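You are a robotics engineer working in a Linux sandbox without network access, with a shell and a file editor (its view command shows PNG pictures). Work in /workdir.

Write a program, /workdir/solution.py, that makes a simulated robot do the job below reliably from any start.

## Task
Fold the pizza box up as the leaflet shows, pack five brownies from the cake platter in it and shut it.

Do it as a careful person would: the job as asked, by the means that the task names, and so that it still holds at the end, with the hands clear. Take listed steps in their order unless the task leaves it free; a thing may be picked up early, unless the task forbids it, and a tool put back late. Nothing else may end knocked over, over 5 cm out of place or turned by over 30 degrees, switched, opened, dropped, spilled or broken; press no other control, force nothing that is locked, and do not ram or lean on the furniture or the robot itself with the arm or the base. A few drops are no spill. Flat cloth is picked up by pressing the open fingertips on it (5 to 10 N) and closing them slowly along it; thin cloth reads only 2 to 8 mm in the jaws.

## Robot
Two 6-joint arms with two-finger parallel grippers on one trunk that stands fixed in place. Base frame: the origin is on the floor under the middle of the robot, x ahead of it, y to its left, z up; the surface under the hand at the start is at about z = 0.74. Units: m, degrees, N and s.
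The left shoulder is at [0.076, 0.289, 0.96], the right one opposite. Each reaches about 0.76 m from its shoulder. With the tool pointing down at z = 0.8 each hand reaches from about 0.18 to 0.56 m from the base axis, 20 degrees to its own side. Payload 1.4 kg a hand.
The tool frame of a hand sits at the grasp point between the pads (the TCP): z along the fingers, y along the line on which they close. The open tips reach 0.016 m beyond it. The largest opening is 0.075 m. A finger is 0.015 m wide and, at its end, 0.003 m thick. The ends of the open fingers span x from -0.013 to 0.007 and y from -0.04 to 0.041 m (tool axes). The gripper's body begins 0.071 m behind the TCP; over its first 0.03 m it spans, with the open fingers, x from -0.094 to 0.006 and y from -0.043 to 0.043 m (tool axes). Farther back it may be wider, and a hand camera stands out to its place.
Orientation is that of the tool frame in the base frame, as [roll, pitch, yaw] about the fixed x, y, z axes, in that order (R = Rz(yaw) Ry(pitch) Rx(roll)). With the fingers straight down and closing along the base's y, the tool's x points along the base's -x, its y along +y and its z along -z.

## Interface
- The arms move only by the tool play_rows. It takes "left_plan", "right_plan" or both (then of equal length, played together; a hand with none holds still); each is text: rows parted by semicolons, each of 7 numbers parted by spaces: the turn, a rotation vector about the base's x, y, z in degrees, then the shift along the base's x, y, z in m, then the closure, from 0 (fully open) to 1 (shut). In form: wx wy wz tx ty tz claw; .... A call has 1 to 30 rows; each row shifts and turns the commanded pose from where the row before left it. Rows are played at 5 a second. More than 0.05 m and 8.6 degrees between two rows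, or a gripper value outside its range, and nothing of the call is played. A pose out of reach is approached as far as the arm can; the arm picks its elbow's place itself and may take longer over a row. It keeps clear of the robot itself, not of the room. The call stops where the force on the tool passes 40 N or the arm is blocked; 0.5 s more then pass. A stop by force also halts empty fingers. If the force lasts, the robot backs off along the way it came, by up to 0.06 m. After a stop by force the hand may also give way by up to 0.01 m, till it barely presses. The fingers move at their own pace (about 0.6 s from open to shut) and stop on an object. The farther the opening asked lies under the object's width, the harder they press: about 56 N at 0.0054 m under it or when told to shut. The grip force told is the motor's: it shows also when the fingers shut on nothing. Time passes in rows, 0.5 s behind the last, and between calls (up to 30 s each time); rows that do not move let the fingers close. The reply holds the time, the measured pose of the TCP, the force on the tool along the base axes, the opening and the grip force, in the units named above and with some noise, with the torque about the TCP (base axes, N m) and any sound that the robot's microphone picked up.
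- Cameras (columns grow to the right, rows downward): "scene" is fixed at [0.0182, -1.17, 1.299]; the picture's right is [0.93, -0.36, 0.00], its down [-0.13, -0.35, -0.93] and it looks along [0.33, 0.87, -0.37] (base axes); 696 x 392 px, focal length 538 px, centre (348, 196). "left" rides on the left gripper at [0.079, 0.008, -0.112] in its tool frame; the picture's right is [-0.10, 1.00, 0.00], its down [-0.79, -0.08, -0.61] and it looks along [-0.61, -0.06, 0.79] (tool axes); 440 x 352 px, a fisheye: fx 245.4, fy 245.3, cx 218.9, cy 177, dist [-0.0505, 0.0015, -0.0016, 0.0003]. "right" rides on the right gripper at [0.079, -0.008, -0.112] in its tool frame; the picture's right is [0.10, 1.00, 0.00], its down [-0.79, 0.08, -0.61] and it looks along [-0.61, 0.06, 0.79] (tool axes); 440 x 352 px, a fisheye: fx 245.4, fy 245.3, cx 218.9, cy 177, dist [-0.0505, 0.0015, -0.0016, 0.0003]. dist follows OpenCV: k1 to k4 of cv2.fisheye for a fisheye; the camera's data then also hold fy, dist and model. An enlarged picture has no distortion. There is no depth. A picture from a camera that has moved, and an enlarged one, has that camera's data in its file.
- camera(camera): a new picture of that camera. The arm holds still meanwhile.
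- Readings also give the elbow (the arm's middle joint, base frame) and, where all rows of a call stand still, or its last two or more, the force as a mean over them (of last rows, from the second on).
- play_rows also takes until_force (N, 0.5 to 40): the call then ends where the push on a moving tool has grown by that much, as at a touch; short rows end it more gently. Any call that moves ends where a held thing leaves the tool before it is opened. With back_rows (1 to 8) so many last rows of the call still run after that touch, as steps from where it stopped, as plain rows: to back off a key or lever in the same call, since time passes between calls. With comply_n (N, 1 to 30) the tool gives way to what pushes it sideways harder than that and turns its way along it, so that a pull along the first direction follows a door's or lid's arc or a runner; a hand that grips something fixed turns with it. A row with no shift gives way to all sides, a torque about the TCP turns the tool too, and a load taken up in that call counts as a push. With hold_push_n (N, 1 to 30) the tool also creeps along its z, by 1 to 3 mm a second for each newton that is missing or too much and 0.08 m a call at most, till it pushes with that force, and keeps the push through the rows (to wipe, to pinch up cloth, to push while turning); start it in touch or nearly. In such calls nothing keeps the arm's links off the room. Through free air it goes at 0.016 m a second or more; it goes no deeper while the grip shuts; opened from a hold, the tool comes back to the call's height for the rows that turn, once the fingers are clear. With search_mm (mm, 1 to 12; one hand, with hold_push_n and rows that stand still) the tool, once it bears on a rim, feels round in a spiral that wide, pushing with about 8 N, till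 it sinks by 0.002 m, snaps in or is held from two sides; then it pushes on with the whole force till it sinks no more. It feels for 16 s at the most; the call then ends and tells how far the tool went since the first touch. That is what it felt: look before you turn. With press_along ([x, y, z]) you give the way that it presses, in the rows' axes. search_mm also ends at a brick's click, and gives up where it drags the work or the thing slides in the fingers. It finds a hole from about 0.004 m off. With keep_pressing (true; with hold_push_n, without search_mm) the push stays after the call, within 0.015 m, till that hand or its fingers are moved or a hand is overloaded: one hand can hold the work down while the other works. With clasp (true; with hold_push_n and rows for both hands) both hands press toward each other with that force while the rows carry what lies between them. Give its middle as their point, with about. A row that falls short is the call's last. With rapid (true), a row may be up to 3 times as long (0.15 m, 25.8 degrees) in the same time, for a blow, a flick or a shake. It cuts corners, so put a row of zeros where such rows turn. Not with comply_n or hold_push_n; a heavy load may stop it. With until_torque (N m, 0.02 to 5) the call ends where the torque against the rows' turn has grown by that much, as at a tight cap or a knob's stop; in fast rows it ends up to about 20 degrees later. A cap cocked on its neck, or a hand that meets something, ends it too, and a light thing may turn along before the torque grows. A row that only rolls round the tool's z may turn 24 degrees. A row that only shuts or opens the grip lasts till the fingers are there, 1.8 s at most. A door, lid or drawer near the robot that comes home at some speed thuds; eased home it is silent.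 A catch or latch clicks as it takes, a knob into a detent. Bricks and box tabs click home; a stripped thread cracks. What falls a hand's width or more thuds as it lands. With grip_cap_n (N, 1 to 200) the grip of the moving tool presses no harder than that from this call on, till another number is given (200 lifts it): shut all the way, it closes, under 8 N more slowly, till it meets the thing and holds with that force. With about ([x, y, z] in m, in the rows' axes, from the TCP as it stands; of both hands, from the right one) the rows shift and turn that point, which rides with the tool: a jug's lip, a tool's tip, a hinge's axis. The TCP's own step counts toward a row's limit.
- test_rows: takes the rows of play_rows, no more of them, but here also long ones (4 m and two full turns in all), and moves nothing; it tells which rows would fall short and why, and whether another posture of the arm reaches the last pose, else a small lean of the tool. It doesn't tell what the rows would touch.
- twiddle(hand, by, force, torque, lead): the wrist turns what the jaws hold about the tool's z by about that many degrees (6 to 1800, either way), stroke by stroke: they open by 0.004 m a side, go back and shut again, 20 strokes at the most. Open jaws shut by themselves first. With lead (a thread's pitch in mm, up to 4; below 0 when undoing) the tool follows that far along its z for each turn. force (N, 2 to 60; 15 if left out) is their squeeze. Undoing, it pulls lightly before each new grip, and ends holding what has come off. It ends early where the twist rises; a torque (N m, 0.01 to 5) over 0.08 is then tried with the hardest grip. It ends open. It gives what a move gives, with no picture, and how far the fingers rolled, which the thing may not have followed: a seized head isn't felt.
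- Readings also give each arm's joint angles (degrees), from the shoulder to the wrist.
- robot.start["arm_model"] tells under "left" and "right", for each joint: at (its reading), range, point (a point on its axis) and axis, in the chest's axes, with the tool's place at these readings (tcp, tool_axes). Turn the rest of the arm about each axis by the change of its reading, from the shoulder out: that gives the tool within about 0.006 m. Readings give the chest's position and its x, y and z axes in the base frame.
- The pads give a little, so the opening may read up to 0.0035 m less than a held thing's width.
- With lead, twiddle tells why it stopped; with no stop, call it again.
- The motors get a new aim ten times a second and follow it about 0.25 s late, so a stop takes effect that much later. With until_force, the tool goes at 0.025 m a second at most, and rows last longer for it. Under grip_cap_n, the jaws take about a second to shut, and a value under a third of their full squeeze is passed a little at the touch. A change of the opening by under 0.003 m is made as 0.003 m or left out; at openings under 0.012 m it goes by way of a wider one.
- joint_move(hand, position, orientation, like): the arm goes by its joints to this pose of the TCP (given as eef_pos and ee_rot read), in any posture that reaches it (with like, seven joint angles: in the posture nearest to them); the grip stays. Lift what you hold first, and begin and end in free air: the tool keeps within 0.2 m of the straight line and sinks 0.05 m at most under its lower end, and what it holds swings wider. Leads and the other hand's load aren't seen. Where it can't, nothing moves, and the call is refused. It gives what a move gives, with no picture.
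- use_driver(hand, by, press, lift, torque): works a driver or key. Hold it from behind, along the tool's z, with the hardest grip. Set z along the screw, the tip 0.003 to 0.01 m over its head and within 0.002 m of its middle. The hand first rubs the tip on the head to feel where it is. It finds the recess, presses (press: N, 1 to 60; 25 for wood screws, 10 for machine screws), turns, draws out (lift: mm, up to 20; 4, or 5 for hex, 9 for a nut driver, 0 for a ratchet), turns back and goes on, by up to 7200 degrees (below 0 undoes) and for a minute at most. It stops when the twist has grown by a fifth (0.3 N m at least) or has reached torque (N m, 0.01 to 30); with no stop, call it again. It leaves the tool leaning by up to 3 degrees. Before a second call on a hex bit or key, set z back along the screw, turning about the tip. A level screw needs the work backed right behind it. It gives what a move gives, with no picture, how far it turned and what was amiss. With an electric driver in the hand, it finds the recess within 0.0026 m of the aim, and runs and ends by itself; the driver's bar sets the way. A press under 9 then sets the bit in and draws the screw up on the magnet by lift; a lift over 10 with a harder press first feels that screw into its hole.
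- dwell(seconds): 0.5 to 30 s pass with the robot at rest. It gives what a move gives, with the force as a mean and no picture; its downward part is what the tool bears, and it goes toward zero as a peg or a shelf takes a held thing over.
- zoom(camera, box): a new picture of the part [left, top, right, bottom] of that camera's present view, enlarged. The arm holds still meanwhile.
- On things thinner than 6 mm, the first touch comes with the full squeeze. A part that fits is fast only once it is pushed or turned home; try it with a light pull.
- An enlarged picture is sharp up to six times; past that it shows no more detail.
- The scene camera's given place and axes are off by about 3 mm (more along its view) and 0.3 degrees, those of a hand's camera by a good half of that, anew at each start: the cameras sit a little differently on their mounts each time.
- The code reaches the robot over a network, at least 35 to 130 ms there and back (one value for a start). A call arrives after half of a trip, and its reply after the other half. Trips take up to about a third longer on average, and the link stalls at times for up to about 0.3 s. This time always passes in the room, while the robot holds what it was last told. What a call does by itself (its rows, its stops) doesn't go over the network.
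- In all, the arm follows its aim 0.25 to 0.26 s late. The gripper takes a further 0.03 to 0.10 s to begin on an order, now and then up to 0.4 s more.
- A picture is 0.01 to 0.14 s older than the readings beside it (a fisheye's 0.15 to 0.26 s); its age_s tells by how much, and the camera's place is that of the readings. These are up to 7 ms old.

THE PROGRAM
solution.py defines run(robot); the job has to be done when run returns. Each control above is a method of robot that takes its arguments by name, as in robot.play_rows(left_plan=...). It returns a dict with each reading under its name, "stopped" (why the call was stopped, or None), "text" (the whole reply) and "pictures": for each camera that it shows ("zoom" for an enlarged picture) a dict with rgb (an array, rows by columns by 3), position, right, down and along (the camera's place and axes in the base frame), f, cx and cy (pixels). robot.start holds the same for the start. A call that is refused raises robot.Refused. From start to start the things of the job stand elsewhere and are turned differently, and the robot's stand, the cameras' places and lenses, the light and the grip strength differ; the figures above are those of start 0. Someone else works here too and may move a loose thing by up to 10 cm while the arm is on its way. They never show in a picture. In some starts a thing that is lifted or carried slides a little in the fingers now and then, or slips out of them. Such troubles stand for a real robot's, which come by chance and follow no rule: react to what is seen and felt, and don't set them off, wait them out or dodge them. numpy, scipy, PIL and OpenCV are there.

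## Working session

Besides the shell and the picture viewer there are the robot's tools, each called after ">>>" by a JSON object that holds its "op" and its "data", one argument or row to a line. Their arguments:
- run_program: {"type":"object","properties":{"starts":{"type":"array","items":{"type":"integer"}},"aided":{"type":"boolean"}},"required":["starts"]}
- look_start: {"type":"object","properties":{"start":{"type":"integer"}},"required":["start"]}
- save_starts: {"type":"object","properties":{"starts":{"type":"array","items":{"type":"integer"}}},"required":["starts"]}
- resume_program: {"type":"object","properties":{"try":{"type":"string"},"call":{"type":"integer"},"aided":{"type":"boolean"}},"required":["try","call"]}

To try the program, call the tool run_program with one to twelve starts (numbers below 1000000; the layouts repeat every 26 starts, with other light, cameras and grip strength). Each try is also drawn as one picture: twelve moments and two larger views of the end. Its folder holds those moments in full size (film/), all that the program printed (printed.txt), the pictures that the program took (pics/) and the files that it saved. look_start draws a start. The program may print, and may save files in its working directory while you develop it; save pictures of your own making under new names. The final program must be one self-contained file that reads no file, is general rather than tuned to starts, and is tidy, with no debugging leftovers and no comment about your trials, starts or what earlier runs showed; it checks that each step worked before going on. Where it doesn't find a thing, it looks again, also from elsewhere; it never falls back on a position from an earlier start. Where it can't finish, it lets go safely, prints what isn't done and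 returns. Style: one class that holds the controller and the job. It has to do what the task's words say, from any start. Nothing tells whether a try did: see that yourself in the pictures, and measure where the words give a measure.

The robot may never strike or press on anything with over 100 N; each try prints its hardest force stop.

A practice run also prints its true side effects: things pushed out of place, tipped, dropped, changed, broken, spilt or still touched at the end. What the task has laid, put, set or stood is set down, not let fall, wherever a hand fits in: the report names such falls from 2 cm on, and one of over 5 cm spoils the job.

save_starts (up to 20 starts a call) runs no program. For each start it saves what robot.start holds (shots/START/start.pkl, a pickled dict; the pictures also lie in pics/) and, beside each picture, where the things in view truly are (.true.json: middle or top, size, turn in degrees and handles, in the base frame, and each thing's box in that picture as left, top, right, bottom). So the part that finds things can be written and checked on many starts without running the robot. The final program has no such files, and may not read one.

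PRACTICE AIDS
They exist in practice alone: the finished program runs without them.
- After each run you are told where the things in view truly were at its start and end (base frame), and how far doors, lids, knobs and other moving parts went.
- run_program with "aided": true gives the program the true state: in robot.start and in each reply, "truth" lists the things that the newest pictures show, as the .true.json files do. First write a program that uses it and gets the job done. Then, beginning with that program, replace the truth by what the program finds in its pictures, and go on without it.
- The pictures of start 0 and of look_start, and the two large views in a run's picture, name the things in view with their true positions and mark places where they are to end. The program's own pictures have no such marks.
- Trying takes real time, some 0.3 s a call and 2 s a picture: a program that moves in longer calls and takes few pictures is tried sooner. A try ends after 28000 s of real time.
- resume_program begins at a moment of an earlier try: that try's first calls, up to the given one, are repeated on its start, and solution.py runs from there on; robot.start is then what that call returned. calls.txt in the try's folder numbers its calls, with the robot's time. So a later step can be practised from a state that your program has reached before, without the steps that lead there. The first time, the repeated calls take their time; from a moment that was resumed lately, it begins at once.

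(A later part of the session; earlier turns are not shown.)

```bash
cd /workdir; ls; wc -l src/*.py dev/*.py; cat dev/mk.sh; cat dev/wrap.py
```

```text
dev
pics
runs
shots
solution.py
src
start0
   343 src/a_head.py
   245 src/b_see.py
   195 src/c_move.py
   206 src/d_job.py
   165 src/e_two.py
   114 src/f_wall.py
   210 src/g_lid.py
   167 src/h_pack.py
    91 src/i_shut.py
     4 src/z_run.py
    20 dev/cal1.py
    27 dev/cal2.py
    14 dev/cal3.py
    25 dev/exp0.py
    49 dev/fake.py
    63 dev/flap.py
    25 dev/kin0.py
    25 dev/ko.py
    30 dev/ko2.py
    36 dev/ko3.py
    40 dev/lib0.py
   107 dev/lib1.py
   114 dev/lib2.py
    12 dev/mont.py
    22 dev/ov.py
    11 dev/pinch0.py
     6 dev/show.py
     4 dev/snap.py
    31 dev/stitch.py
    24 dev/strokes.py
    54 dev/vis0.py
    83 dev/wrap.py
  2562 total
#!/bin/bash
cd /workdir; cat src/[a-y]_*.py dev/wrap.py $1 > solution.py; cp solution.py /tmp/job.py; python3 -m py_compile solution.py && rm -rf __pycache__


# ---------------------------------------------------------------- DEV
import os, sys, pickle, glob, traceback
np.set_printoptions(precision=1, suppress=True, linewidth=220)
START = int(re.findall(r'start(\d+)', os.getcwd())[-1]) if 'start' in os.getcwd() else -1
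def short(n): return {'front wall':'FW','wall top':'WT','inner wall':'IW','back wall':'BW','lid':'L','flap':'FL'}.get(n) or n[0]+''.join(w[0] for w in n.split()[1:]).upper()
def own(n): return n[10:].replace('left', 'far').replace('right', 'near').replace('lid wing', 'wing').replace('lid flap', 'flap')
def pad(j):
    n = TILT + 1 - len(j.state); j.state = np.pad(j.state, (0, n)); j.spread = np.pad(j.spread, (0, n))
class Spy:
    def __init__(s, robot):
        s.r, s.start, s.n, s.Refused = robot, robot.start, 0, robot.Refused
        s.ang, s.seen, s.box, s.br, s.t, s.tilt = {}, {}, None, [], 0, 0; s.take(robot.start)
    def take(s, r):
        s.t = r.get('time_s', s.t); T = r.get('truth') or []
        s.seen = {own(t['name']): t['now'] for t in T if 'now' in t}; s.ang.update(s.seen)
        for t in T:
            if t['name'] == 'pizza box': s.box = vec(*t['centre'][:2], (t['yaw'] + 360) % 360 - 180); s.tilt = t['tilt']
        b = [t for t in T if t['name'] == 'brownie']
        if b: s.br = b
    def __getattr__(s, name):
        def f(**k):
            r = getattr(s.r, name)(**k); s.n += 1; s.take(r); s.last = r; return r
        return f
class Dev(PizzaBoxJob):
    SAVE = None
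    def __init__(s, robot, resume=None):
        s.out = open('log.txt', 'w', buffering=1); s.snaps = {}; s.pics = []; s.told = {}
        super().__init__(Spy(robot))
        if resume:
            S = pickle.load(open(glob.glob('/workdir/runs/%s_start%d' % (resume, START))[0] + '/snaps.pkl', 'rb'))
            t = min(S, key=lambda t: abs(t - robot.start['time_s'])); d = pickle.loads(S[t]); s.robot.n = d.pop('n'); s.robot.ang = {**d.pop('ang'), **s.robot.ang}
            d['aim'] = {h: Way(*w) for h, w in d['aim'].items()}; d['bracing'] = {h: Brace(*w) for h, w in d.get('bracing', {}).items()}; s.__dict__.update(d); pad(s); s.snaps[t] = S[t]; s.say('resumed at call', s.robot.n, 't', t, robot.start['time_s'])
    def say(s, *a): print(*a, file=s.out)
    def keep(s):
        d = {k: v for k, v in s.__dict__.items() if k not in ('robot', 'out', 'snaps', 'pics', 'told', 'hold', 'out_dir')}
        d['aim'] = {h: tuple(w) for h, w in s.aim.items()}; d['bracing'] = {h: tuple(w) for h, w in s.bracing.items()}
        d['reading'] = {k: v for k, v in s.reading.items() if k != 'pictures'}
        s.snaps[s.robot.t] = pickle.dumps({**d, 'n': s.robot.n, 'ang': dict(s.robot.ang)})
    def where(s):
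        fr = [f for f in traceback.extract_stack() if f.name not in ('move', 'where', 'observe', 'head', 'settle', 'glide', 'look', 'push', '<module>', 'run', 'main')]
        return '%s:%d' % (fr[-1].name[:9], fr[-1].lineno)
    def head(s):
        R = s.robot; ch = {n: v for n, v in R.seen.items() if abs(v - s.told.get(n, 0)) >= 1}; s.told.update(ch)
        b = '' if R.box is None else ' B%.0f,%.0f,%.1f%s' % (R.box[0] * 1e3, R.box[1] * 1e3, R.box[2], ' tilt%s' % R.tilt if R.tilt else '')
        if b == s.told.get('b'): b = ''
        else: s.told['b'] = b
        return '#%d t%.0f %s%s %s' % (R.n, R.t, s.where(), b, ' '.join('%s=%.0f' % (short(n), v) for n, v in ch.items()))
    def move(s, plans, *a, **k):
        ok = super().move(plans, *a, **k); o = ''
        for h in plans:
            p, T = s.in_box(h, TIP + (s.FINGER(h) if hasattr(s, 'FINGER') else 0)); F = np.array(s.reading[h + '_contact_force']) @ s.box_frame()[1]
            o += ' |%s %.0f,%.0f,%.0f w%.1f g%.0f F%.0f,%.0f,%.0f' % (h[0], *p * 1e3, s.width(h) * 1e3, s.reading[h + '_gripper_force'], *F)
        x = [l for l in s.reading['text'].split('\n') if 'out of reach' in l or 'ound' in l[:8] or 'hear' in l or 'lick' in l]
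        s.say(s.head() + o, (s.reading['stopped'] or '')[-110:], *[l[-150:] for l in x]); s.keep()
        return ok
    def rebase(s, *a, **k):
        super().rebase(*a, **k)
        if len(s.aim) == 2: s.keep()
    def observe(s, hand, picture):
        s.pics.append(dict(n=s.robot.n, hand=hand, pic=picture, state=s.state.copy(), spread=s.spread.copy(), reading={k: v for k, v in s.reading.items() if k not in ('pictures', 'truth')}, aim=dict(s.aim), sighted=set(s.sighted), ang=dict(s.robot.ang), box=s.robot.box))
        ok = super().observe(hand, picture); R = s.robot; e = s.state[BOX]
        A = ' '.join('%s~%.0f(%.0f)±%.0f' % (short(n), s.angle(n), R.ang.get(n, 0), s.doubt(n)) for n in HINGES if max(abs(s.angle(n)), abs(R.ang.get(n, 0))) > 1.5)
        s.say(s.head(), 'SEE', hand[0], 'ok' if ok else 'FAIL', '%.2f %d %s' % (s.match[0], s.match[1], 'anew' * s.match[2]), 'est %.0f,%.0f,%.1f' % (e[0] * 1e3, e[1] * 1e3, np.degrees(e[2])), A); s.keep()
        return ok
    def plan(s, choices, places, *a):
        import time; t = time.process_time(); m, i, c, b = r = super().plan(choices, places, *a); A = getattr(c.phases, 'args', ())[:4]
        eul = lambda T: Rotation.from_matrix(T @ np.diag([-1., 1, -1])).as_euler('zxy', degrees=True).round()
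        s.say('PLAN m%.0f place%s %s' % (m, (places[i] * [1e3, 1e3, 57.3]).round() if i else '-', c.hand[0]), *[eul(x) if np.ndim(x) == 2 else x for x in A], *((b.spot[:2] * 1e3, eul(b.tool)) if b else ()), 'cpu%.1f' % (time.process_time() - t)); return r
    def slide_box(s, place):
        s.say('SLIDE to %.0f,%.0f,%.0f' % (place[0] * 1e3, place[1] * 1e3, np.degrees(place[2]))); return super().slide_box(place)
    def survey(s):
        br = s.robot.br; super().survey(); br = br or s.robot.br
        if not hasattr(s, 'platter_edge'): s.platter_edge = np.mean([t['centre'][0] for t in br]) - 0.036 + s.state[BOX][0] - s.robot.box[0]
    def mark(s, tag):
        R = s.robot; m = 'MARK %s #%d t%.0f ' % (tag, R.n, R.t) + ' '.join('%s=%.0f' % (short(n), v) for n, v in R.ang.items() if abs(v) > 1.5); s.say(m); print(m); s.keep()
def main(robot, steps, resume=None, cls=None):
    j = (cls or Dev)(robot, resume)
    try: steps(j)
    except GiveUp as e: print('GIVEUP', e); j.say('GIVEUP', e)
    except Exception: print(traceback.format_exc()[-700:]); j.say(traceback.format_exc())
    j.mark('end'); pickle.dump(j.snaps, open('snaps.pkl', 'wb')); pickle.dump([{**p, 'aim': {h: tuple(w) for h, w in p['aim'].items()}} for p in j.pics], open('pics.pkl', 'wb'))
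```

```bash
cd /workdir; cat src/a_*.py src/b_*.py
```

```text
"""Fold a pizza box from its flat blank, pack five brownies in it and shut it.

Frames: "base" is the robot's frame. The "box" frame sits on the table under the middle of the box's floor,
with X across the box (away from the robot), Y toward its front wall and Z up. Lengths are in m, forces in N,
angles in degrees except in the arm's joints and in the estimator's state, which are in radians.
"""
import re
from collections import namedtuple
from functools import partial
from itertools import product

import cv2
import numpy as np
from scipy.ndimage import center_of_mass, map_coordinates
from scipy.spatial.transform import Rotation

HANDS = ('left', 'right')
OTHER = {'left': 'right', 'right': 'left'}
SIDE = {'left': 1, 'right': -1}
X, Y, Z = np.eye(3)
TABLE = 0.74
CARD = 0.003
OPEN = 0.075
TIP = np.array([-0.001, 0, 0.016])      # between the fingers' ends, in the tool frame
NONE = np.zeros(3)


# ---------------------------------------------------------------- rotations

def vec(*values):
    return np.array(values, float)


def spin(rotvec):
    """Rotation matrix of a rotation vector in radians. Like the functions of the arms, it also takes stacks."""
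    rotvec = np.asarray(rotvec, float)
    return Rotation.from_rotvec(rotvec.reshape(-1, 3)).as_matrix().reshape(*rotvec.shape, 3)


def turn(axis, degrees):
    return spin(np.radians(degrees)[..., None] * axis)


def apply(matrix, vector):
    return (matrix @ vector[..., None])[..., 0]


def undo(matrix):
    return np.swapaxes(matrix, -1, -2)


def rotvec_of(matrix):
    return Rotation.from_matrix(matrix).as_rotvec()


def cos(degrees):
    return np.cos(np.radians(degrees))


def sin(degrees):
    return np.sin(np.radians(degrees))


def attitude(yaw=0, pitch=0, roll=0):
    """Tool pointing down. At yaw 0 it closes along Y, with its camera toward -X; pitch swings the tips to +X."""
    return turn(Z, yaw) @ turn(Y, -pitch) @ turn(X, roll) @ np.diag([-1.0, 1.0, -1.0])


# ---------------------------------------------------------------- the arms

UPPER_ARM, FOREARM, WRIST, ELBOW_BEND = 0.264, 0.25224, 0.074, np.radians(13.76)
WRIST_TO_TCP = vec(0.044, 0, 0.1663)
JOINT_RANGE = np.radians([[-148, 148], [-88, 118], [2, 175], [-88, 88], [-88, 88], [-118, 118]])
STIFFNESS = vec(80, 80, 80, 10, 10, 10)                    # of the motors, N m / rad
BORNE = np.triu(np.ones((6, 6))) * vec(0, 1.5, 1.0, 0.45, 0.4, 0.8)      # the links' masses that each joint bears
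FLEX = 0.07                                                # of the links, as a share of the motors' give
MOST_STRAIN = 0.084                                        # a command farther from the tool counts as a blocked arm
FRICTION_LAG = np.radians([0.2, 0.6, 0.5, 0.3, 0.4, 0.35])
# The robot keeps the commanded hand (these points of it, in the tool frame) away from a ledge of its trunk.
HULL = np.array([[x, side * y, z] for side in (-1, 1) for x, y, z in (
    (0.004, 0.04, 0.012), (0.004, 0.05, -0.03), (-0.035, 0.054, -0.029), (-0.093, 0.06, -0.063), (0.004, 0.061, -0.058),
    (-0.092, 0.023, -0.095), (0.004, 0.035, -0.104), (0.042, 0.003, -0.135), (0.097, 0.002, -0.124), (-0.052, 0.036, -0.203))])
LEDGE = vec(0, 0, 0.8295), vec(0.144, 1, 0.0255)           # its middle and half size
COLUMN = vec(0, 0, -0.03), vec(0.05, 0.06, 0.09)           # the same for the foot of each arm, from its root
POLE = vec(-0.055, 0)                                      # an upright between the arms
LEDGE_GAP = 0.024
CORNERS = np.array([corner for corner in product((-1, 0, 1), repeat=3) if corner.count(0) < 2])
# Each arm is kept out of boxes round the other hand (middles and half sizes in its tool frame), and out of balls
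# along the other arm (mixtures of its elbow, its two wrist joints and the end of the wrist's motor).
BULK = (np.array([[-0.035, 0, -0.03], [-0.048, 0, -0.092], [0.067, 0, -0.13]]),
        np.array([[0.042, 0.012, 0.045], [0.058, 0.07, 0.012], [0.034, 0.005, 0.023]]))
BALLS = np.array([[0.67, 0.33, 0, 0], [0.44, 0.56, 0, 0], [0.2, 0.8, 0, 0], [0, 1, 0, 0], [0, 0.1, 0.9, 0], [0, 0.1, -0.1, 1]])
BALL = 0.036


def outside(points, middle, half):
    """How far points are from a box."""
    x, y, z = (np.abs(points[..., k] - middle[..., k]) - half[..., k] for k in range(3))
    return np.sqrt(sum(np.maximum(part, 0) ** 2 for part in (x, y, z))) + np.minimum(np.maximum(np.maximum(x, y), z), 0)


def finger_faces(width):
    """The wedge that holds both fingers, in the tool frame: outward normals and their distances."""
    normals = np.array([[0, 0, 1], [1, 0, 0], [-1, 0, 0.6], [0, 1, 0.2], [0, -1, 0.2], [0, 0, -1]])
    lengths = np.linalg.norm(normals, axis=1)
    return normals / lengths[:, None], vec(0.016, 0.007, 0.0196, width / 2 + 0.0062, width / 2 + 0.0062, 0.071) / lengths


def forward(root, q):
    """TCP position and orientation, Jacobian, the joints' torque from the arm's weight, and the arm's balls."""
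    q = np.moveaxis(q, -1, 0)[..., None]
    swing = spin(q[0] * Z)
    outward, across, up = swing[..., 0], swing[..., 1], swing[..., 2]
    shoulder = root + 0.02 * outward
    elbow = shoulder + UPPER_ARM * (np.sin(q[1]) * outward + np.cos(q[1]) * Z)
    slope = q[1] + q[2] - ELBOW_BEND
    wrist = elbow + FOREARM * (np.sin(slope) * outward + np.cos(slope) * Z)
    link = swing @ spin((q[1] + q[2] + q[3]) * Y)
    centre = wrist + WRIST * link[..., 2]
    tool = link @ spin(q[4] * X) @ spin(q[5] * Z)
    tcp = centre + tool @ WRIST_TO_TCP
    points = np.stack([shoulder - 0.02 * outward, shoulder, elbow, wrist, centre, centre], -2)
    axes = np.stack([up, across, across, across, link[..., 0], tool[..., 2]], -2)
    jacobian = undo(np.concatenate([np.cross(axes, tcp[..., None, :] - points), axes], -1))
    middles = np.stack([shoulder, (shoulder + elbow) / 2, (elbow + wrist) / 2, centre, centre, (centre + tcp) / 2], -2)
    moments = BORNE @ middles - BORNE.sum(1)[:, None] * points
    balls = BALLS @ np.stack([elbow, wrist, centre, centre - 0.068 * link[..., 0]], -2)
    return tcp, tool, jacobian, (np.cross(moments, -9.8 * Z) * axes).sum(-1), balls


def inverse(root, tcp, tool):
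    """Joint angles for a TCP pose, and how many m of reach are to spare."""
    x, y, z = np.moveaxis(tcp - tool @ WRIST_TO_TCP - root, -1, 0)
    swing = np.arctan2(y, x)
    local = spin(-swing[..., None] * Z) @ tool
    pitch = np.arctan2(local[..., 0, 2], local[..., 2, 2]) % (2 * np.pi)
    out, up = np.hypot(x, y) - 0.02 - WRIST * np.sin(pitch), z - WRIST * np.cos(pitch)
    bend = np.arccos(np.clip((out ** 2 + up ** 2 - UPPER_ARM ** 2 - FOREARM ** 2) / (2 * UPPER_ARM * FOREARM), -1, 1))
    shoulder = np.arctan2(out, up) - np.arctan2(FOREARM * np.sin(bend), UPPER_ARM + FOREARM * np.cos(bend))
    elbow = bend + ELBOW_BEND
    q = np.stack([swing, shoulder, elbow, pitch - shoulder - elbow, -np.arcsin(np.clip(local[..., 1, 2], -1, 1)),
                  np.arctan2(local[..., 1, 0], local[..., 1, 1])], -1)
    return q, UPPER_ARM + FOREARM - np.hypot(out, up)


# ---------------------------------------------------------------- the blank

Panel = namedtuple('Panel', 'parent hinge outward outline')


def make_panels():
    """The blank's panels as it lies flat, parents before their children."""
    def both(*half):
        return list(half) + [(-x, y) for x, y in half[::-1]]

    panels = {
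        'floor': (None, (0, 0), (0, 1), both((0.0964, 0.1015), (0.0964, -0.1015))),
        'front wall': ('floor', (0, 0.1015), (0, 1), both((0.098, 0.1525), (0.098, 0.1015))),
        'wall top': ('front wall', (0, 0.1525), (0, 1), both((0.094, 0.1593), (0.094, 0.1525))),
        'inner wall': ('wall top', (0, 0.1593), (0, 1), both(
            (0.035, 0.2075), (0.037, 0.2105), (0.07, 0.2105), (0.072, 0.2075), (0.094, 0.2075), (0.094, 0.1593))),
        'back wall': ('floor', (0, -0.1015), (0, -1), both((0.097, -0.1015), (0.097, -0.1525))),
        'lid': ('back wall', (0, -0.1525), (0, -1), both((0.0935, -0.1525), (0.0935, -0.3457))),
        'flap': ('lid', (0, -0.3457), (0, -1), both((0.088, -0.3457), (0.076, -0.3887))),
    }
    for side, k in (('far', 1), ('near', -1)):
        for name, parent, hinge, outward, outline in (
                ('side', 'floor', (0.0964, 0), (1, 0),
                 [(0.0964, 0.099), (0.148, 0.099), (0.148, -0.099), (0.0964, -0.099)]),
                ('front ear', side + ' side', (0.123, 0.098), (0, 1),
                 [(0.0995, 0.098), (0.0995, 0.1597), (0.136, 0.1597), (0.146, 0.14), (0.146, 0.098)]),
                ('back ear', side + ' side', (0.123, -0.098), (0, -1),
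                 [(0.0995, -0.098), (0.0995, -0.157), (0.136, -0.157), (0.146, -0.137), (0.146, -0.098)]),
                ('wing', 'lid', (0.092, -0.265), (1, 0),
                 [(0.092, -0.159), (0.101, -0.1605), (0.109, -0.1655), (0.118, -0.1745), (0.1275, -0.1885),
                  (0.1355, -0.205), (0.1355, -0.322), (0.092, -0.34)])):
            panels[side + ' ' + name] = (parent, (k * hinge[0], hinge[1]), (k * outward[0], outward[1]),
                                         [(k * x, y) for x, y in outline])
    return {name: Panel(parent, vec(*hinge, 0), vec(*outward, 0), np.c_[outline, np.zeros(len(outline))])
            for name, (parent, hinge, outward, outline) in panels.items()}


def make_rim(spacing=0.005):
    """Points along all the panels' edges: panel number, place, direction along and out of the edge."""
    rim = []
    for number, panel in enumerate(PANELS.values()):
        corners = panel.outline
        sense = np.sign(np.cross(corners, np.roll(corners, -1, 0)).sum())
        for a, b in zip(corners, np.roll(corners, -1, 0)):
            length = np.linalg.norm(b - a)
            count, along = int(length / spacing), (b - a) / length
            rim += [(number, a + (b - a) * (i + 0.5) / count, along, sense * np.cross(along, Z)) for i in range(count)]
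    return [np.array(column) for column in zip(*rim)]


def make_stencils():
    """Each panel's shape on a grid of 1 mm, with the flat blank's origin at (400, 400)."""
    stencils = np.zeros((len(PANELS), 800, 800), np.uint8)
    for stencil, panel in zip(stencils, PANELS.values()):
        cv2.fillPoly(stencil, [np.round(panel.outline[:, :2] * 1000 + 400).astype(np.int32)], 1)
    return stencils.astype(bool)


def hangs_on(name, hinge):
    return name is not None and (name == hinge or hangs_on(PANELS[name].parent, hinge))


PANELS = make_panels()
NAMES = list(PANELS)
HINGES = NAMES[1:]
SIDES = ('far side', 'near side')
EARS = ('far back ear', 'near back ear', 'far front ear', 'near front ear')
MOVED_BY = np.array([[hangs_on(name, hinge) for hinge in HINGES] for name in NAMES])
RIM_PANEL, RIM_POINT, RIM_ALONG, RIM_OUT = make_rim()
STENCILS = make_stencils()


def fold_blank(angles):
    """Rotation and shift that take each panel from the flat blank into the box frame, for hinge angles in rad."""
    turns, shifts = [np.eye(3)], [CARD / 2 * Z]
    for name, angle in zip(HINGES, angles):
        panel = PANELS[name]
        parent = NAMES.index(panel.parent)
        local = spin(angle * np.cross(panel.outward, Z))
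        turns.append(turns[parent] @ local)
        shifts.append(shifts[parent] + turns[parent] @ (panel.hinge - local @ panel.hinge))
    return np.array(turns), np.array(shifts)


def cast(shape, origin, rays):
    """How far along each ray the first panel is met, in units of the ray's length; inf where there is none."""
    nearest = np.full(len(rays), np.inf)
    for stencil, rotation, shift in zip(STENCILS, *shape):
        start, way = (origin - shift) @ rotation, rays @ rotation
        reach = -start[2] / np.where(np.abs(way[:, 2]) < 1e-9, 1e-9, way[:, 2])
        cell = np.clip((start[:2] + reach[:, None] * way[:, :2]) * 1000 + 400.5, 0, 799).astype(int)
        nearest = np.where(stencil[cell[:, 1], cell[:, 0]] & (reach > 0), np.minimum(nearest, reach), nearest)
    return nearest


def outline_from(shape, eye):
    """The edge points that are seen from eye: panel number, place, direction along the edge, and whether the
    surroundings rather than more card lie behind them."""
    turns, shifts = shape[0][RIM_PANEL], shape[1][RIM_PANEL]
    point, along, out = (np.einsum('nij,nj->ni', turns, v) for v in (RIM_POINT, RIM_ALONG, RIM_OUT))
    point, normal = point + shifts, turns[:, :, 2]
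    aside = np.cross(along, point - eye)
    aside *= (np.where((aside * out).sum(1) < 0, -1, 1) / np.linalg.norm(aside, axis=1))[:, None]
    distance = np.linalg.norm(point - eye, axis=1)
    margin = (0.001 + distance * 0.012)[:, None] * aside
    outside, inside = (cast(shape, eye, point + k * margin - eye) for k in (1, -1))
    gap = 0.012 / distance
    seen = (outside > 1 + gap) & (inside > 1 - gap) & np.isfinite(inside)
    point = point + CARD / 2 * np.sign((aside * normal).sum(1))[:, None] * normal
    return RIM_PANEL[seen], point[seen], aside[seen], along[seen], np.isinf(outside[seen])


# ---------------------------------------------------------------- pictures

def project(picture, points):
    """Pixels of points that are given in the axes of a fisheye camera."""
    radius = np.hypot(points[..., 0], points[..., 1]) + 1e-12
    angle = np.arctan2(radius, points[..., 2])
    scale = angle * np.polyval([*picture['dist'][::-1], 1], angle ** 2) / radius
    return np.stack([picture['f'] * points[..., 0] * scale + picture['cx'],
                     picture['fy'] * points[..., 1] * scale + picture['cy']], -1)


def sample(image, pixels):
    return map_coordinates(image, [pixels[..., 1], pixels[..., 0]], order=1, cval=0)


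def colour_planes(rgb):
    """Red minus blue, the same as a share of both, and brightness."""
    smooth = cv2.GaussianBlur(rgb.astype(np.float32), (0, 0), 0.7)
    red, blue = smooth[..., 0], smooth[..., 2]
    return red - blue, (red - blue) / (red + blue + 8), smooth.max(2)


def find_edges(planes, pixels, normals, reach):
    """Look along each normal for the step from card to its surroundings: offset, found, and open to view."""
    steps = np.arange(-reach - 3, reach + 3.01, 0.5)
    lines = pixels[:, None] + steps[:, None] * normals[:, None]
    tint, warmth, light = (sample(plane, lines) for plane in planes)
    drop = tint[:, 4:-8] - tint[:, 8:-4]
    valid = (warmth[:, :-12] > 0.14) & (warmth[:, 12:] < 0.12) & (light[:, 12:] > DARK)
    best = (drop * valid * (1 - 0.3 * np.abs(steps[6:-6]) / reach)).argmax(1)
    rows, inner = np.arange(len(best)), np.clip(best, 1, drop.shape[1] - 2)
    before, peak, after = (drop[rows, inner + k] for k in (-1, 0, 1))
    offset = steps[inner + 6] + 0.5 * np.clip(0.5 * (before - after) / np.minimum(before - 2 * peak + after, -1e-3), -1, 1)
    middle = len(steps) // 2
    clear = (light[:, middle + 6] > DARK) & ((light[:, middle - 6] > DARK) | (warmth[:, middle - 6] > 0.14))
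    return offset, valid[rows, inner] & (peak > 10) & (best == inner), clear


def find_fingertip(planes, pixel):
    """Apex of the dark finger that ends near pixel, or None unless it stands out against card all round."""
< truncated lines 298-321 >
...), 1),
                                                             template.shape)) for yaw in yaws])
    best, found = scores.max(0), []
    while best.max() > 0.45:
        row, column = np.unravel_index(best.argmax(), best.shape)
        peak = np.maximum(best - best.max() + 0.04, 0) * (np.abs(np.indices(best.shape).T - (row, column)).max(-1).T < side / 3)
        found.append((*center_of_mass(peak), yaws[scores[:, row, column].argmax()], best.max()))
        cv2.circle(best, (int(column), int(row)), int(0.85 * side), 0, -1)
    return np.reshape(found, (-1, 4))


DARK = 75
BROWNIE = vec(0.048, 0.048, 0.02)
PLATTER = 0.007                     # how high the brownies lie on it

# The estimator's state. Per arm: joint offsets, sag per N m, shift of its root, shift and turn of its camera.
ARM = {'left': slice(0, 21), 'right': slice(21, 42)}
ARM_SPREAD = np.r_[np.radians([2, 2, 2, 4, 3, 3]), 0, 0.002, 0.002, 0.008, 0.008, 0.004, [0.006] * 3, [0.002] * 3, [0.004] * 3]
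BOX = slice(42, 45)                 # x, y and yaw of the box frame
FOLDS = slice(45, 59)               # the hinges' angles
WOBBLE = slice(59, 65)              # what the arm's model misses in a single picture
TILT = 65                           # how far the box is tipped on its front edge
WOBBLE_SPREAD = np.r_[[0.001] * 3, [0.004] * 3]


class GiveUp(Exception):
    """The job cannot be carried on."""


Way = namedtuple('Way', 'tcp tool width wrench')                # a waypoint: true pose, opening, push on the world
Choice = namedtuple('Choice', 'cost hand phases')               # one way to do a step; phases() gives lists of waypoints
Brace = namedtuple('Brace', 'spot tool press')                  # how shut fingers hold the box down, in the box frame


def stack(ways):
    return Way(*map(np.array, zip(*ways)))


def lifted(way, height):
    """The same pose, so much higher and touching nothing."""
    return way._replace(tcp=way.tcp + height * Z, wrench=0 * way.wrench)


class PizzaBoxJob:
    """Estimates where the box and the hands truly are, moves the soft arms, and does the job."""

    def __init__(self, robot):
        self.robot, self.reading = robot, robot.start
        self.root = {hand: vec(0.06, y, 0) + robot.start['chest position'] for hand, y in zip(HANDS, (0.3, -0.3))}
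        self.state = np.zeros(TILT + 1)
        self.state[BOX] = 0.4, 0, 0
        self.spread = np.diag(np.r_[ARM_SPREAD, ARM_SPREAD, 0.2, 0.2, 0.5, [0.003] * len(HINGES), WOBBLE_SPREAD, 0] ** 2)
        self.sighted, self.loose, self.clicks, self.holding = set(), [], 0, False
        self.table_edge = self.platter_edge = None
        self.lag = {hand: np.zeros(6) for hand in HANDS}
        self.aim, self.command, self.joints, self.bracing = {}, {}, {}, {}
        for hand in HANDS:
            self.rebase(hand, self.width(hand))

    # ------------------------------------------------------------ where things are

    def width(self, hand):
        return self.reading[hand + '_grip_width']

    def read_pose(self, hand):
        return (np.array(self.reading[hand + '_eef_pos']),
                Rotation.from_euler('xyz', self.reading[hand + '_ee_rot'], degrees=True).as_matrix())

    def true_pose(self, hand, state=None, loaded=False):
        """The TCP's pose in the base frame, with the arm's errors taken out of the reading."""
        errors = (self.state if state is None else state)[ARM[hand]]
        q = inverse(self.root[hand], *self.read_pose(hand))[0]
        jacobian, weight = forward(self.root[hand], q)[2:4]
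        q = q + errors[:6] + errors[6:12] * weight
        if loaded:
            q = q + FLEX * jacobian.T @ np.r_[self.reading[hand + '_contact_force'], self.reading[hand + '_ft_torque']] / STIFFNESS
        return forward(self.root[hand] + errors[12:15], q)[:2]

    def box_frame(self, state=None):
        x, y, yaw, tilt = (self.state if state is None else state)[np.r_[BOX, TILT]]
        level = spin(yaw * Z)
        axes = level @ spin(-tilt * X)
        return vec(x, y, TABLE) + (level - axes) @ (0.103 * Y), axes

    def in_box(self, hand, tip):
        """Where a point of the tool is in the box frame, and the tool's orientation there."""
        tcp, tool = self.true_pose(hand, loaded=True)
        origin, axes = self.box_frame()
        return (tcp + tool @ tip - origin) @ axes, axes.T @ tool

    def angle(self, hinge):
        return np.degrees(self.state[FOLDS][HINGES.index(hinge)])

    def doubt(self, hinge):
        index = FOLDS.start + HINGES.index(hinge)
        return np.degrees(np.sqrt(self.spread[index, index]))

    def reset(self, index, value, spread):
        """Put a fresh guess in the place of a part of the state."""
        index = np.atleast_1d(np.arange(len(self.state))[index])
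        self.state[index] = value
        self.spread[index, :] = self.spread[:, index] = 0
        self.spread[index, index] = np.square(spread)

    def expect(self, hinge, degrees, spread):
        self.reset(FOLDS.start + HINGES.index(hinge), np.radians(degrees), np.radians(spread))

    def disturb(self, shift=0.006, degrees=2):
        """The box has been touched and may have slid by about so much."""
        self.spread[BOX, BOX] += np.diag(vec(shift, shift, np.radians(degrees)) ** 2)
        self.spread[FOLDS, FOLDS] += np.diag(np.radians(1.5 * (self.state[FOLDS] > 0.1)) ** 2)

    def mount(self, hand, picture, state):
        """The camera's place and axes in the tool frame."""
        tcp, tool = self.read_pose(hand)
        errors = state[ARM[hand]]
        axes = tool.T @ np.stack([picture['right'], picture['down'], picture['along']], 1)
        return (picture['position'] - tcp) @ tool + errors[15:18], spin(errors[18:21]) @ axes

    def eye(self, hand, picture, state):
        """The camera's place and axes in the base frame."""
        tcp, tool = self.true_pose(hand, state, loaded=np.any(self.aim[hand].wrench))
        place, axes = self.mount(hand, picture, state)
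        return tcp + tool @ place + state[WOBBLE][:3], spin(state[WOBBLE][3:]) @ tool @ axes

    def eye_in_box(self, hand, picture, state):
        place, axes = self.eye(hand, picture, state)
        origin, box = self.box_frame(state)
        return (place - origin) @ box, box.T @ axes

    def slopes(self, function, state, hand):
        """Derivatives of a function of the state, by the entries that bear on this hand's camera."""
        value = function(state)
        result = np.zeros((len(value), len(state)))
        for index in np.r_[ARM[hand], BOX, WOBBLE, TILT]:
            nudged = state.copy()
            nudged[index] += 1e-5
            result[:, index] = (function(nudged) - value) / 1e-5
        return result

    def solve(self, state, slopes, misses, weights):
        """One step of the iterated Kalman filter: the state and spread that explain the misses at state."""
        information = slopes.T @ (slopes * weights[:, None])
        spread = np.linalg.solve(np.eye(len(state)) + self.spread @ information, self.spread)
        step = spread @ (slopes.T @ (weights * (misses + slopes @ (state - self.state))))
        return self.state + step, (spread + spread.T) / 2

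    def learn_fingertips(self, hand, picture):
        """Calibrate the camera's mount on the two fingertips, if both are seen against the card."""
        tips = np.array([[0.0058, side * (self.width(hand) / 2 + 0.002), 0.0148] for side in (-1, 1)])

        def pixels(state):
            place, axes = self.mount(hand, picture, state)
            return project(picture, (tips - place) @ axes).ravel()

        planes = colour_planes(picture['rgb'])
        found = [find_fingertip(planes, pixel) for pixel in pixels(self.state).reshape(2, 2)]
        if all(pixel is not None for pixel in found):
            misses = np.ravel(found) - pixels(self.state)
            if np.abs(misses).max() < 11:
                self.state, self.spread = self.solve(self.state, self.slopes(pixels, self.state, hand), misses,
                                                     1 / vec(2, 1, 2, 1) ** 2)

    def fit(self, hand, picture, state, reaches):
        """Fit the box's outline to a picture, from a first guess: state, spread, share and count of matches."""
        planes = colour_planes(picture['rgb'])
        spread = self.spread
        for reach in reaches:
            place, axes = self.eye_in_box(hand, picture, state)
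            shape = fold_blank(state[FOLDS])
            panel, point, aside, along, bare = outline_from(shape, place)
            panel, point, aside, along = panel[bare], point[bare], aside[bare], along[bare]
            pixel = project(picture, (point - place) @ axes)
            gradient = np.stack([project(picture, (point + 1e-5 * e - place) @ axes) - pixel for e in np.eye(3)], -1) / 1e-5
            normal = np.einsum('nij,nj->ni', gradient, along)[:, ::-1] * [-1, 1]
            normal *= (np.sign(np.einsum('ni,nij,nj->n', normal, gradient, aside)) / np.linalg.norm(normal, axis=1))[:, None]
            offset, found, clear = find_edges(planes, pixel, normal, reach)
            if found.sum() < 12:
                return state, spread, 0, 0
            pull = np.einsum('ni,nij->nj', normal, gradient)[found]
            panel, point, offset = panel[found], point[found], offset[found]

            def pose(trial):
                moved, turned = self.eye_in_box(hand, picture, trial)
                return np.r_[moved, rotvec_of(turned @ axes.T)]

            slopes = -np.c_[pull, np.cross(point - place, pull)] @ self.slopes(pose, state, hand)
            for number, hinge in enumerate(HINGES):
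                rotation, shift = shape[0][number + 1], shape[1][number + 1]
                swing = np.cross(rotation @ np.cross(PANELS[hinge].outward, Z), point - rotation @ PANELS[hinge].hinge - shift)
                slopes[:, FOLDS.start + number] = (pull * swing).sum(1) * MOVED_BY[panel, number]
            better = state
            for _ in range(3):
                left = offset - slopes @ (better - state)
                weights = 1 / (1 + (left / (reach / 4)) ** 2) / max(1.2, reach / 2) ** 2
                better, spread = self.solve(state, slopes, offset, weights)
            state = better
        matches = np.sum(np.abs(left) < 1.5)
        return state, spread, matches / max(np.sum(clear | found), 1), matches

    def from_above(self, hand, picture, height, corner, size, pitch):
        """The picture as laid on a level plane: rows run along the base's x and columns along its y."""
        place, axes = self.eye(hand, picture, self.state)
        rows, columns = np.indices(size)
        points = np.stack([corner[0] + rows * pitch, corner[1] + columns * pitch, np.full(size, TABLE + height)], -1)
        pixels = project(picture, (points - place) @ axes).astype(np.float32)
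        return cv2.remap(picture['rgb'], pixels[..., 0], pixels[..., 1], cv2.INTER_LINEAR)

    def search(self, hand, picture):
        """Guesses of the state, with the box wherever on the table its shape matches the picture best."""
        pitch, corner, half = 0.005, vec(-0.3, -0.85), 90
        _, warmth, light = colour_planes(self.from_above(hand, picture, CARD, corner, (280, 340), pitch))
        evidence = np.where(warmth > 0.13, 1, np.where(light > DARK, -1, 0)).astype(np.float32)
        eye = self.eye_in_box(hand, picture, self.state)[0]
        grid = np.stack([*(np.indices((2 * half + 1,) * 2) - half) * pitch, np.zeros((2 * half + 1,) * 2)], -1)
        shadow = np.isfinite(cast(fold_blank(self.state[FOLDS]), eye, grid.reshape(-1, 3) - eye))
        shadow = shadow.reshape(grid.shape[:2]).astype(np.float32)
        template = 2 * shadow - cv2.dilate(shadow, np.ones((9, 9)))
        guesses = []
        for yaw in range(-60, 61, 4):
            turned = cv2.warpAffine(template, cv2.getRotationMatrix2D((half, half), yaw, 1), template.shape)
            _, score, _, (column, row) = cv2.minMaxLoc(cv2.matchTemplate(evidence, turned, cv2.TM_CCORR))
            guesses.append((score, *(corner + (vec(row, column) + half) * pitch), np.radians(yaw)))
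        return max(guesses)[1:]

    def scan(self, hand, picture, state, hinge):
        """The state with this hinge at the angle whose silhouette agrees best with the picture."""
        _, warmth, light = colour_planes(picture['rgb'])
        place, axes = self.eye_in_box(hand, picture, state)
        index, moved = FOLDS.start + HINGES.index(hinge), MOVED_BY[RIM_PANEL, HINGES.index(hinge)]
        trials = np.repeat(state[None], 41, 0)
        trials[:, index] = np.maximum(self.state[index] + np.radians(self.doubt(hinge)) * np.linspace(-3, 3, 41), -0.7 * ('ear' in hinge))
        shapes = [fold_blank(trial[FOLDS]) for trial in trials]
        owner, inset = RIM_PANEL[moved][::2], (RIM_POINT - 0.002 * RIM_OUT)[moved][::2]
        rays = np.concatenate([np.einsum('nij,nj->ni', turns[owner], inset) + shifts[owner] for turns, shifts in shapes]) - place
        pixels = project(picture, rays @ axes)
        evidence = np.where(sample(warmth, pixels) > 0.13, 1, np.where(sample(light, pixels) > DARK, -1, 0))
        scores = vec(*(evidence @ np.isfinite(cast(shape, place, rays)) for shape in shapes))
        return trials[np.argmax(scores - np.linspace(-3, 3, 41) ** 2)]

    def observe(self, hand, picture):
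        """Update the estimate from a picture. Tells whether the box was found in it."""
        self.reset(WOBBLE, 0, WOBBLE_SPREAD)
        kept = self.state.copy(), self.spread.copy()
        for anew in (True,) if hand not in self.sighted else (False, True):
            state = self.state.copy()
            if anew:
                state[BOX] = self.search(hand, picture)
                if hand in self.sighted or not self.sighted or np.linalg.norm((state - self.state)[BOX] * [1, 1, 0.3]) > 0.06:
                    self.reset(BOX, state[BOX], vec(0.03, 0.03, 0.1))
            state = self.fit(hand, picture, state, (28, 20, 12, 7) if anew else (14, 8, 5))[0]
            for hinge in HINGES:
                if self.doubt(hinge) > 5:
                    state = self.scan(hand, picture, state, hinge)
            state, spread, share, matches = self.fit(hand, picture, state, (7, 4, 3, 3))
            self.match = share, matches, anew
            if share > 0.6 and matches > 40:
                self.state, self.spread = state, spread
                self.sighted.add(hand)
                return True
        self.state, self.spread = kept
        return False

    def find_brownies(self, hand, picture, height, near, reach):
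        """The brownies that lie so high over the table, within reach (x, y) of a place: x, y, yaw and certainty."""
        pitch, corner = 0.002, near - reach - BROWNIE[0]
        view = self.from_above(hand, picture, height + BROWNIE[2], corner, tuple((2 * (near - corner) / pitch).astype(int)), pitch)
        return find_squares(find_cake(view), round(BROWNIE[0] / pitch)) * [pitch, pitch, 1, 1] + [*corner, 0, 0]
```

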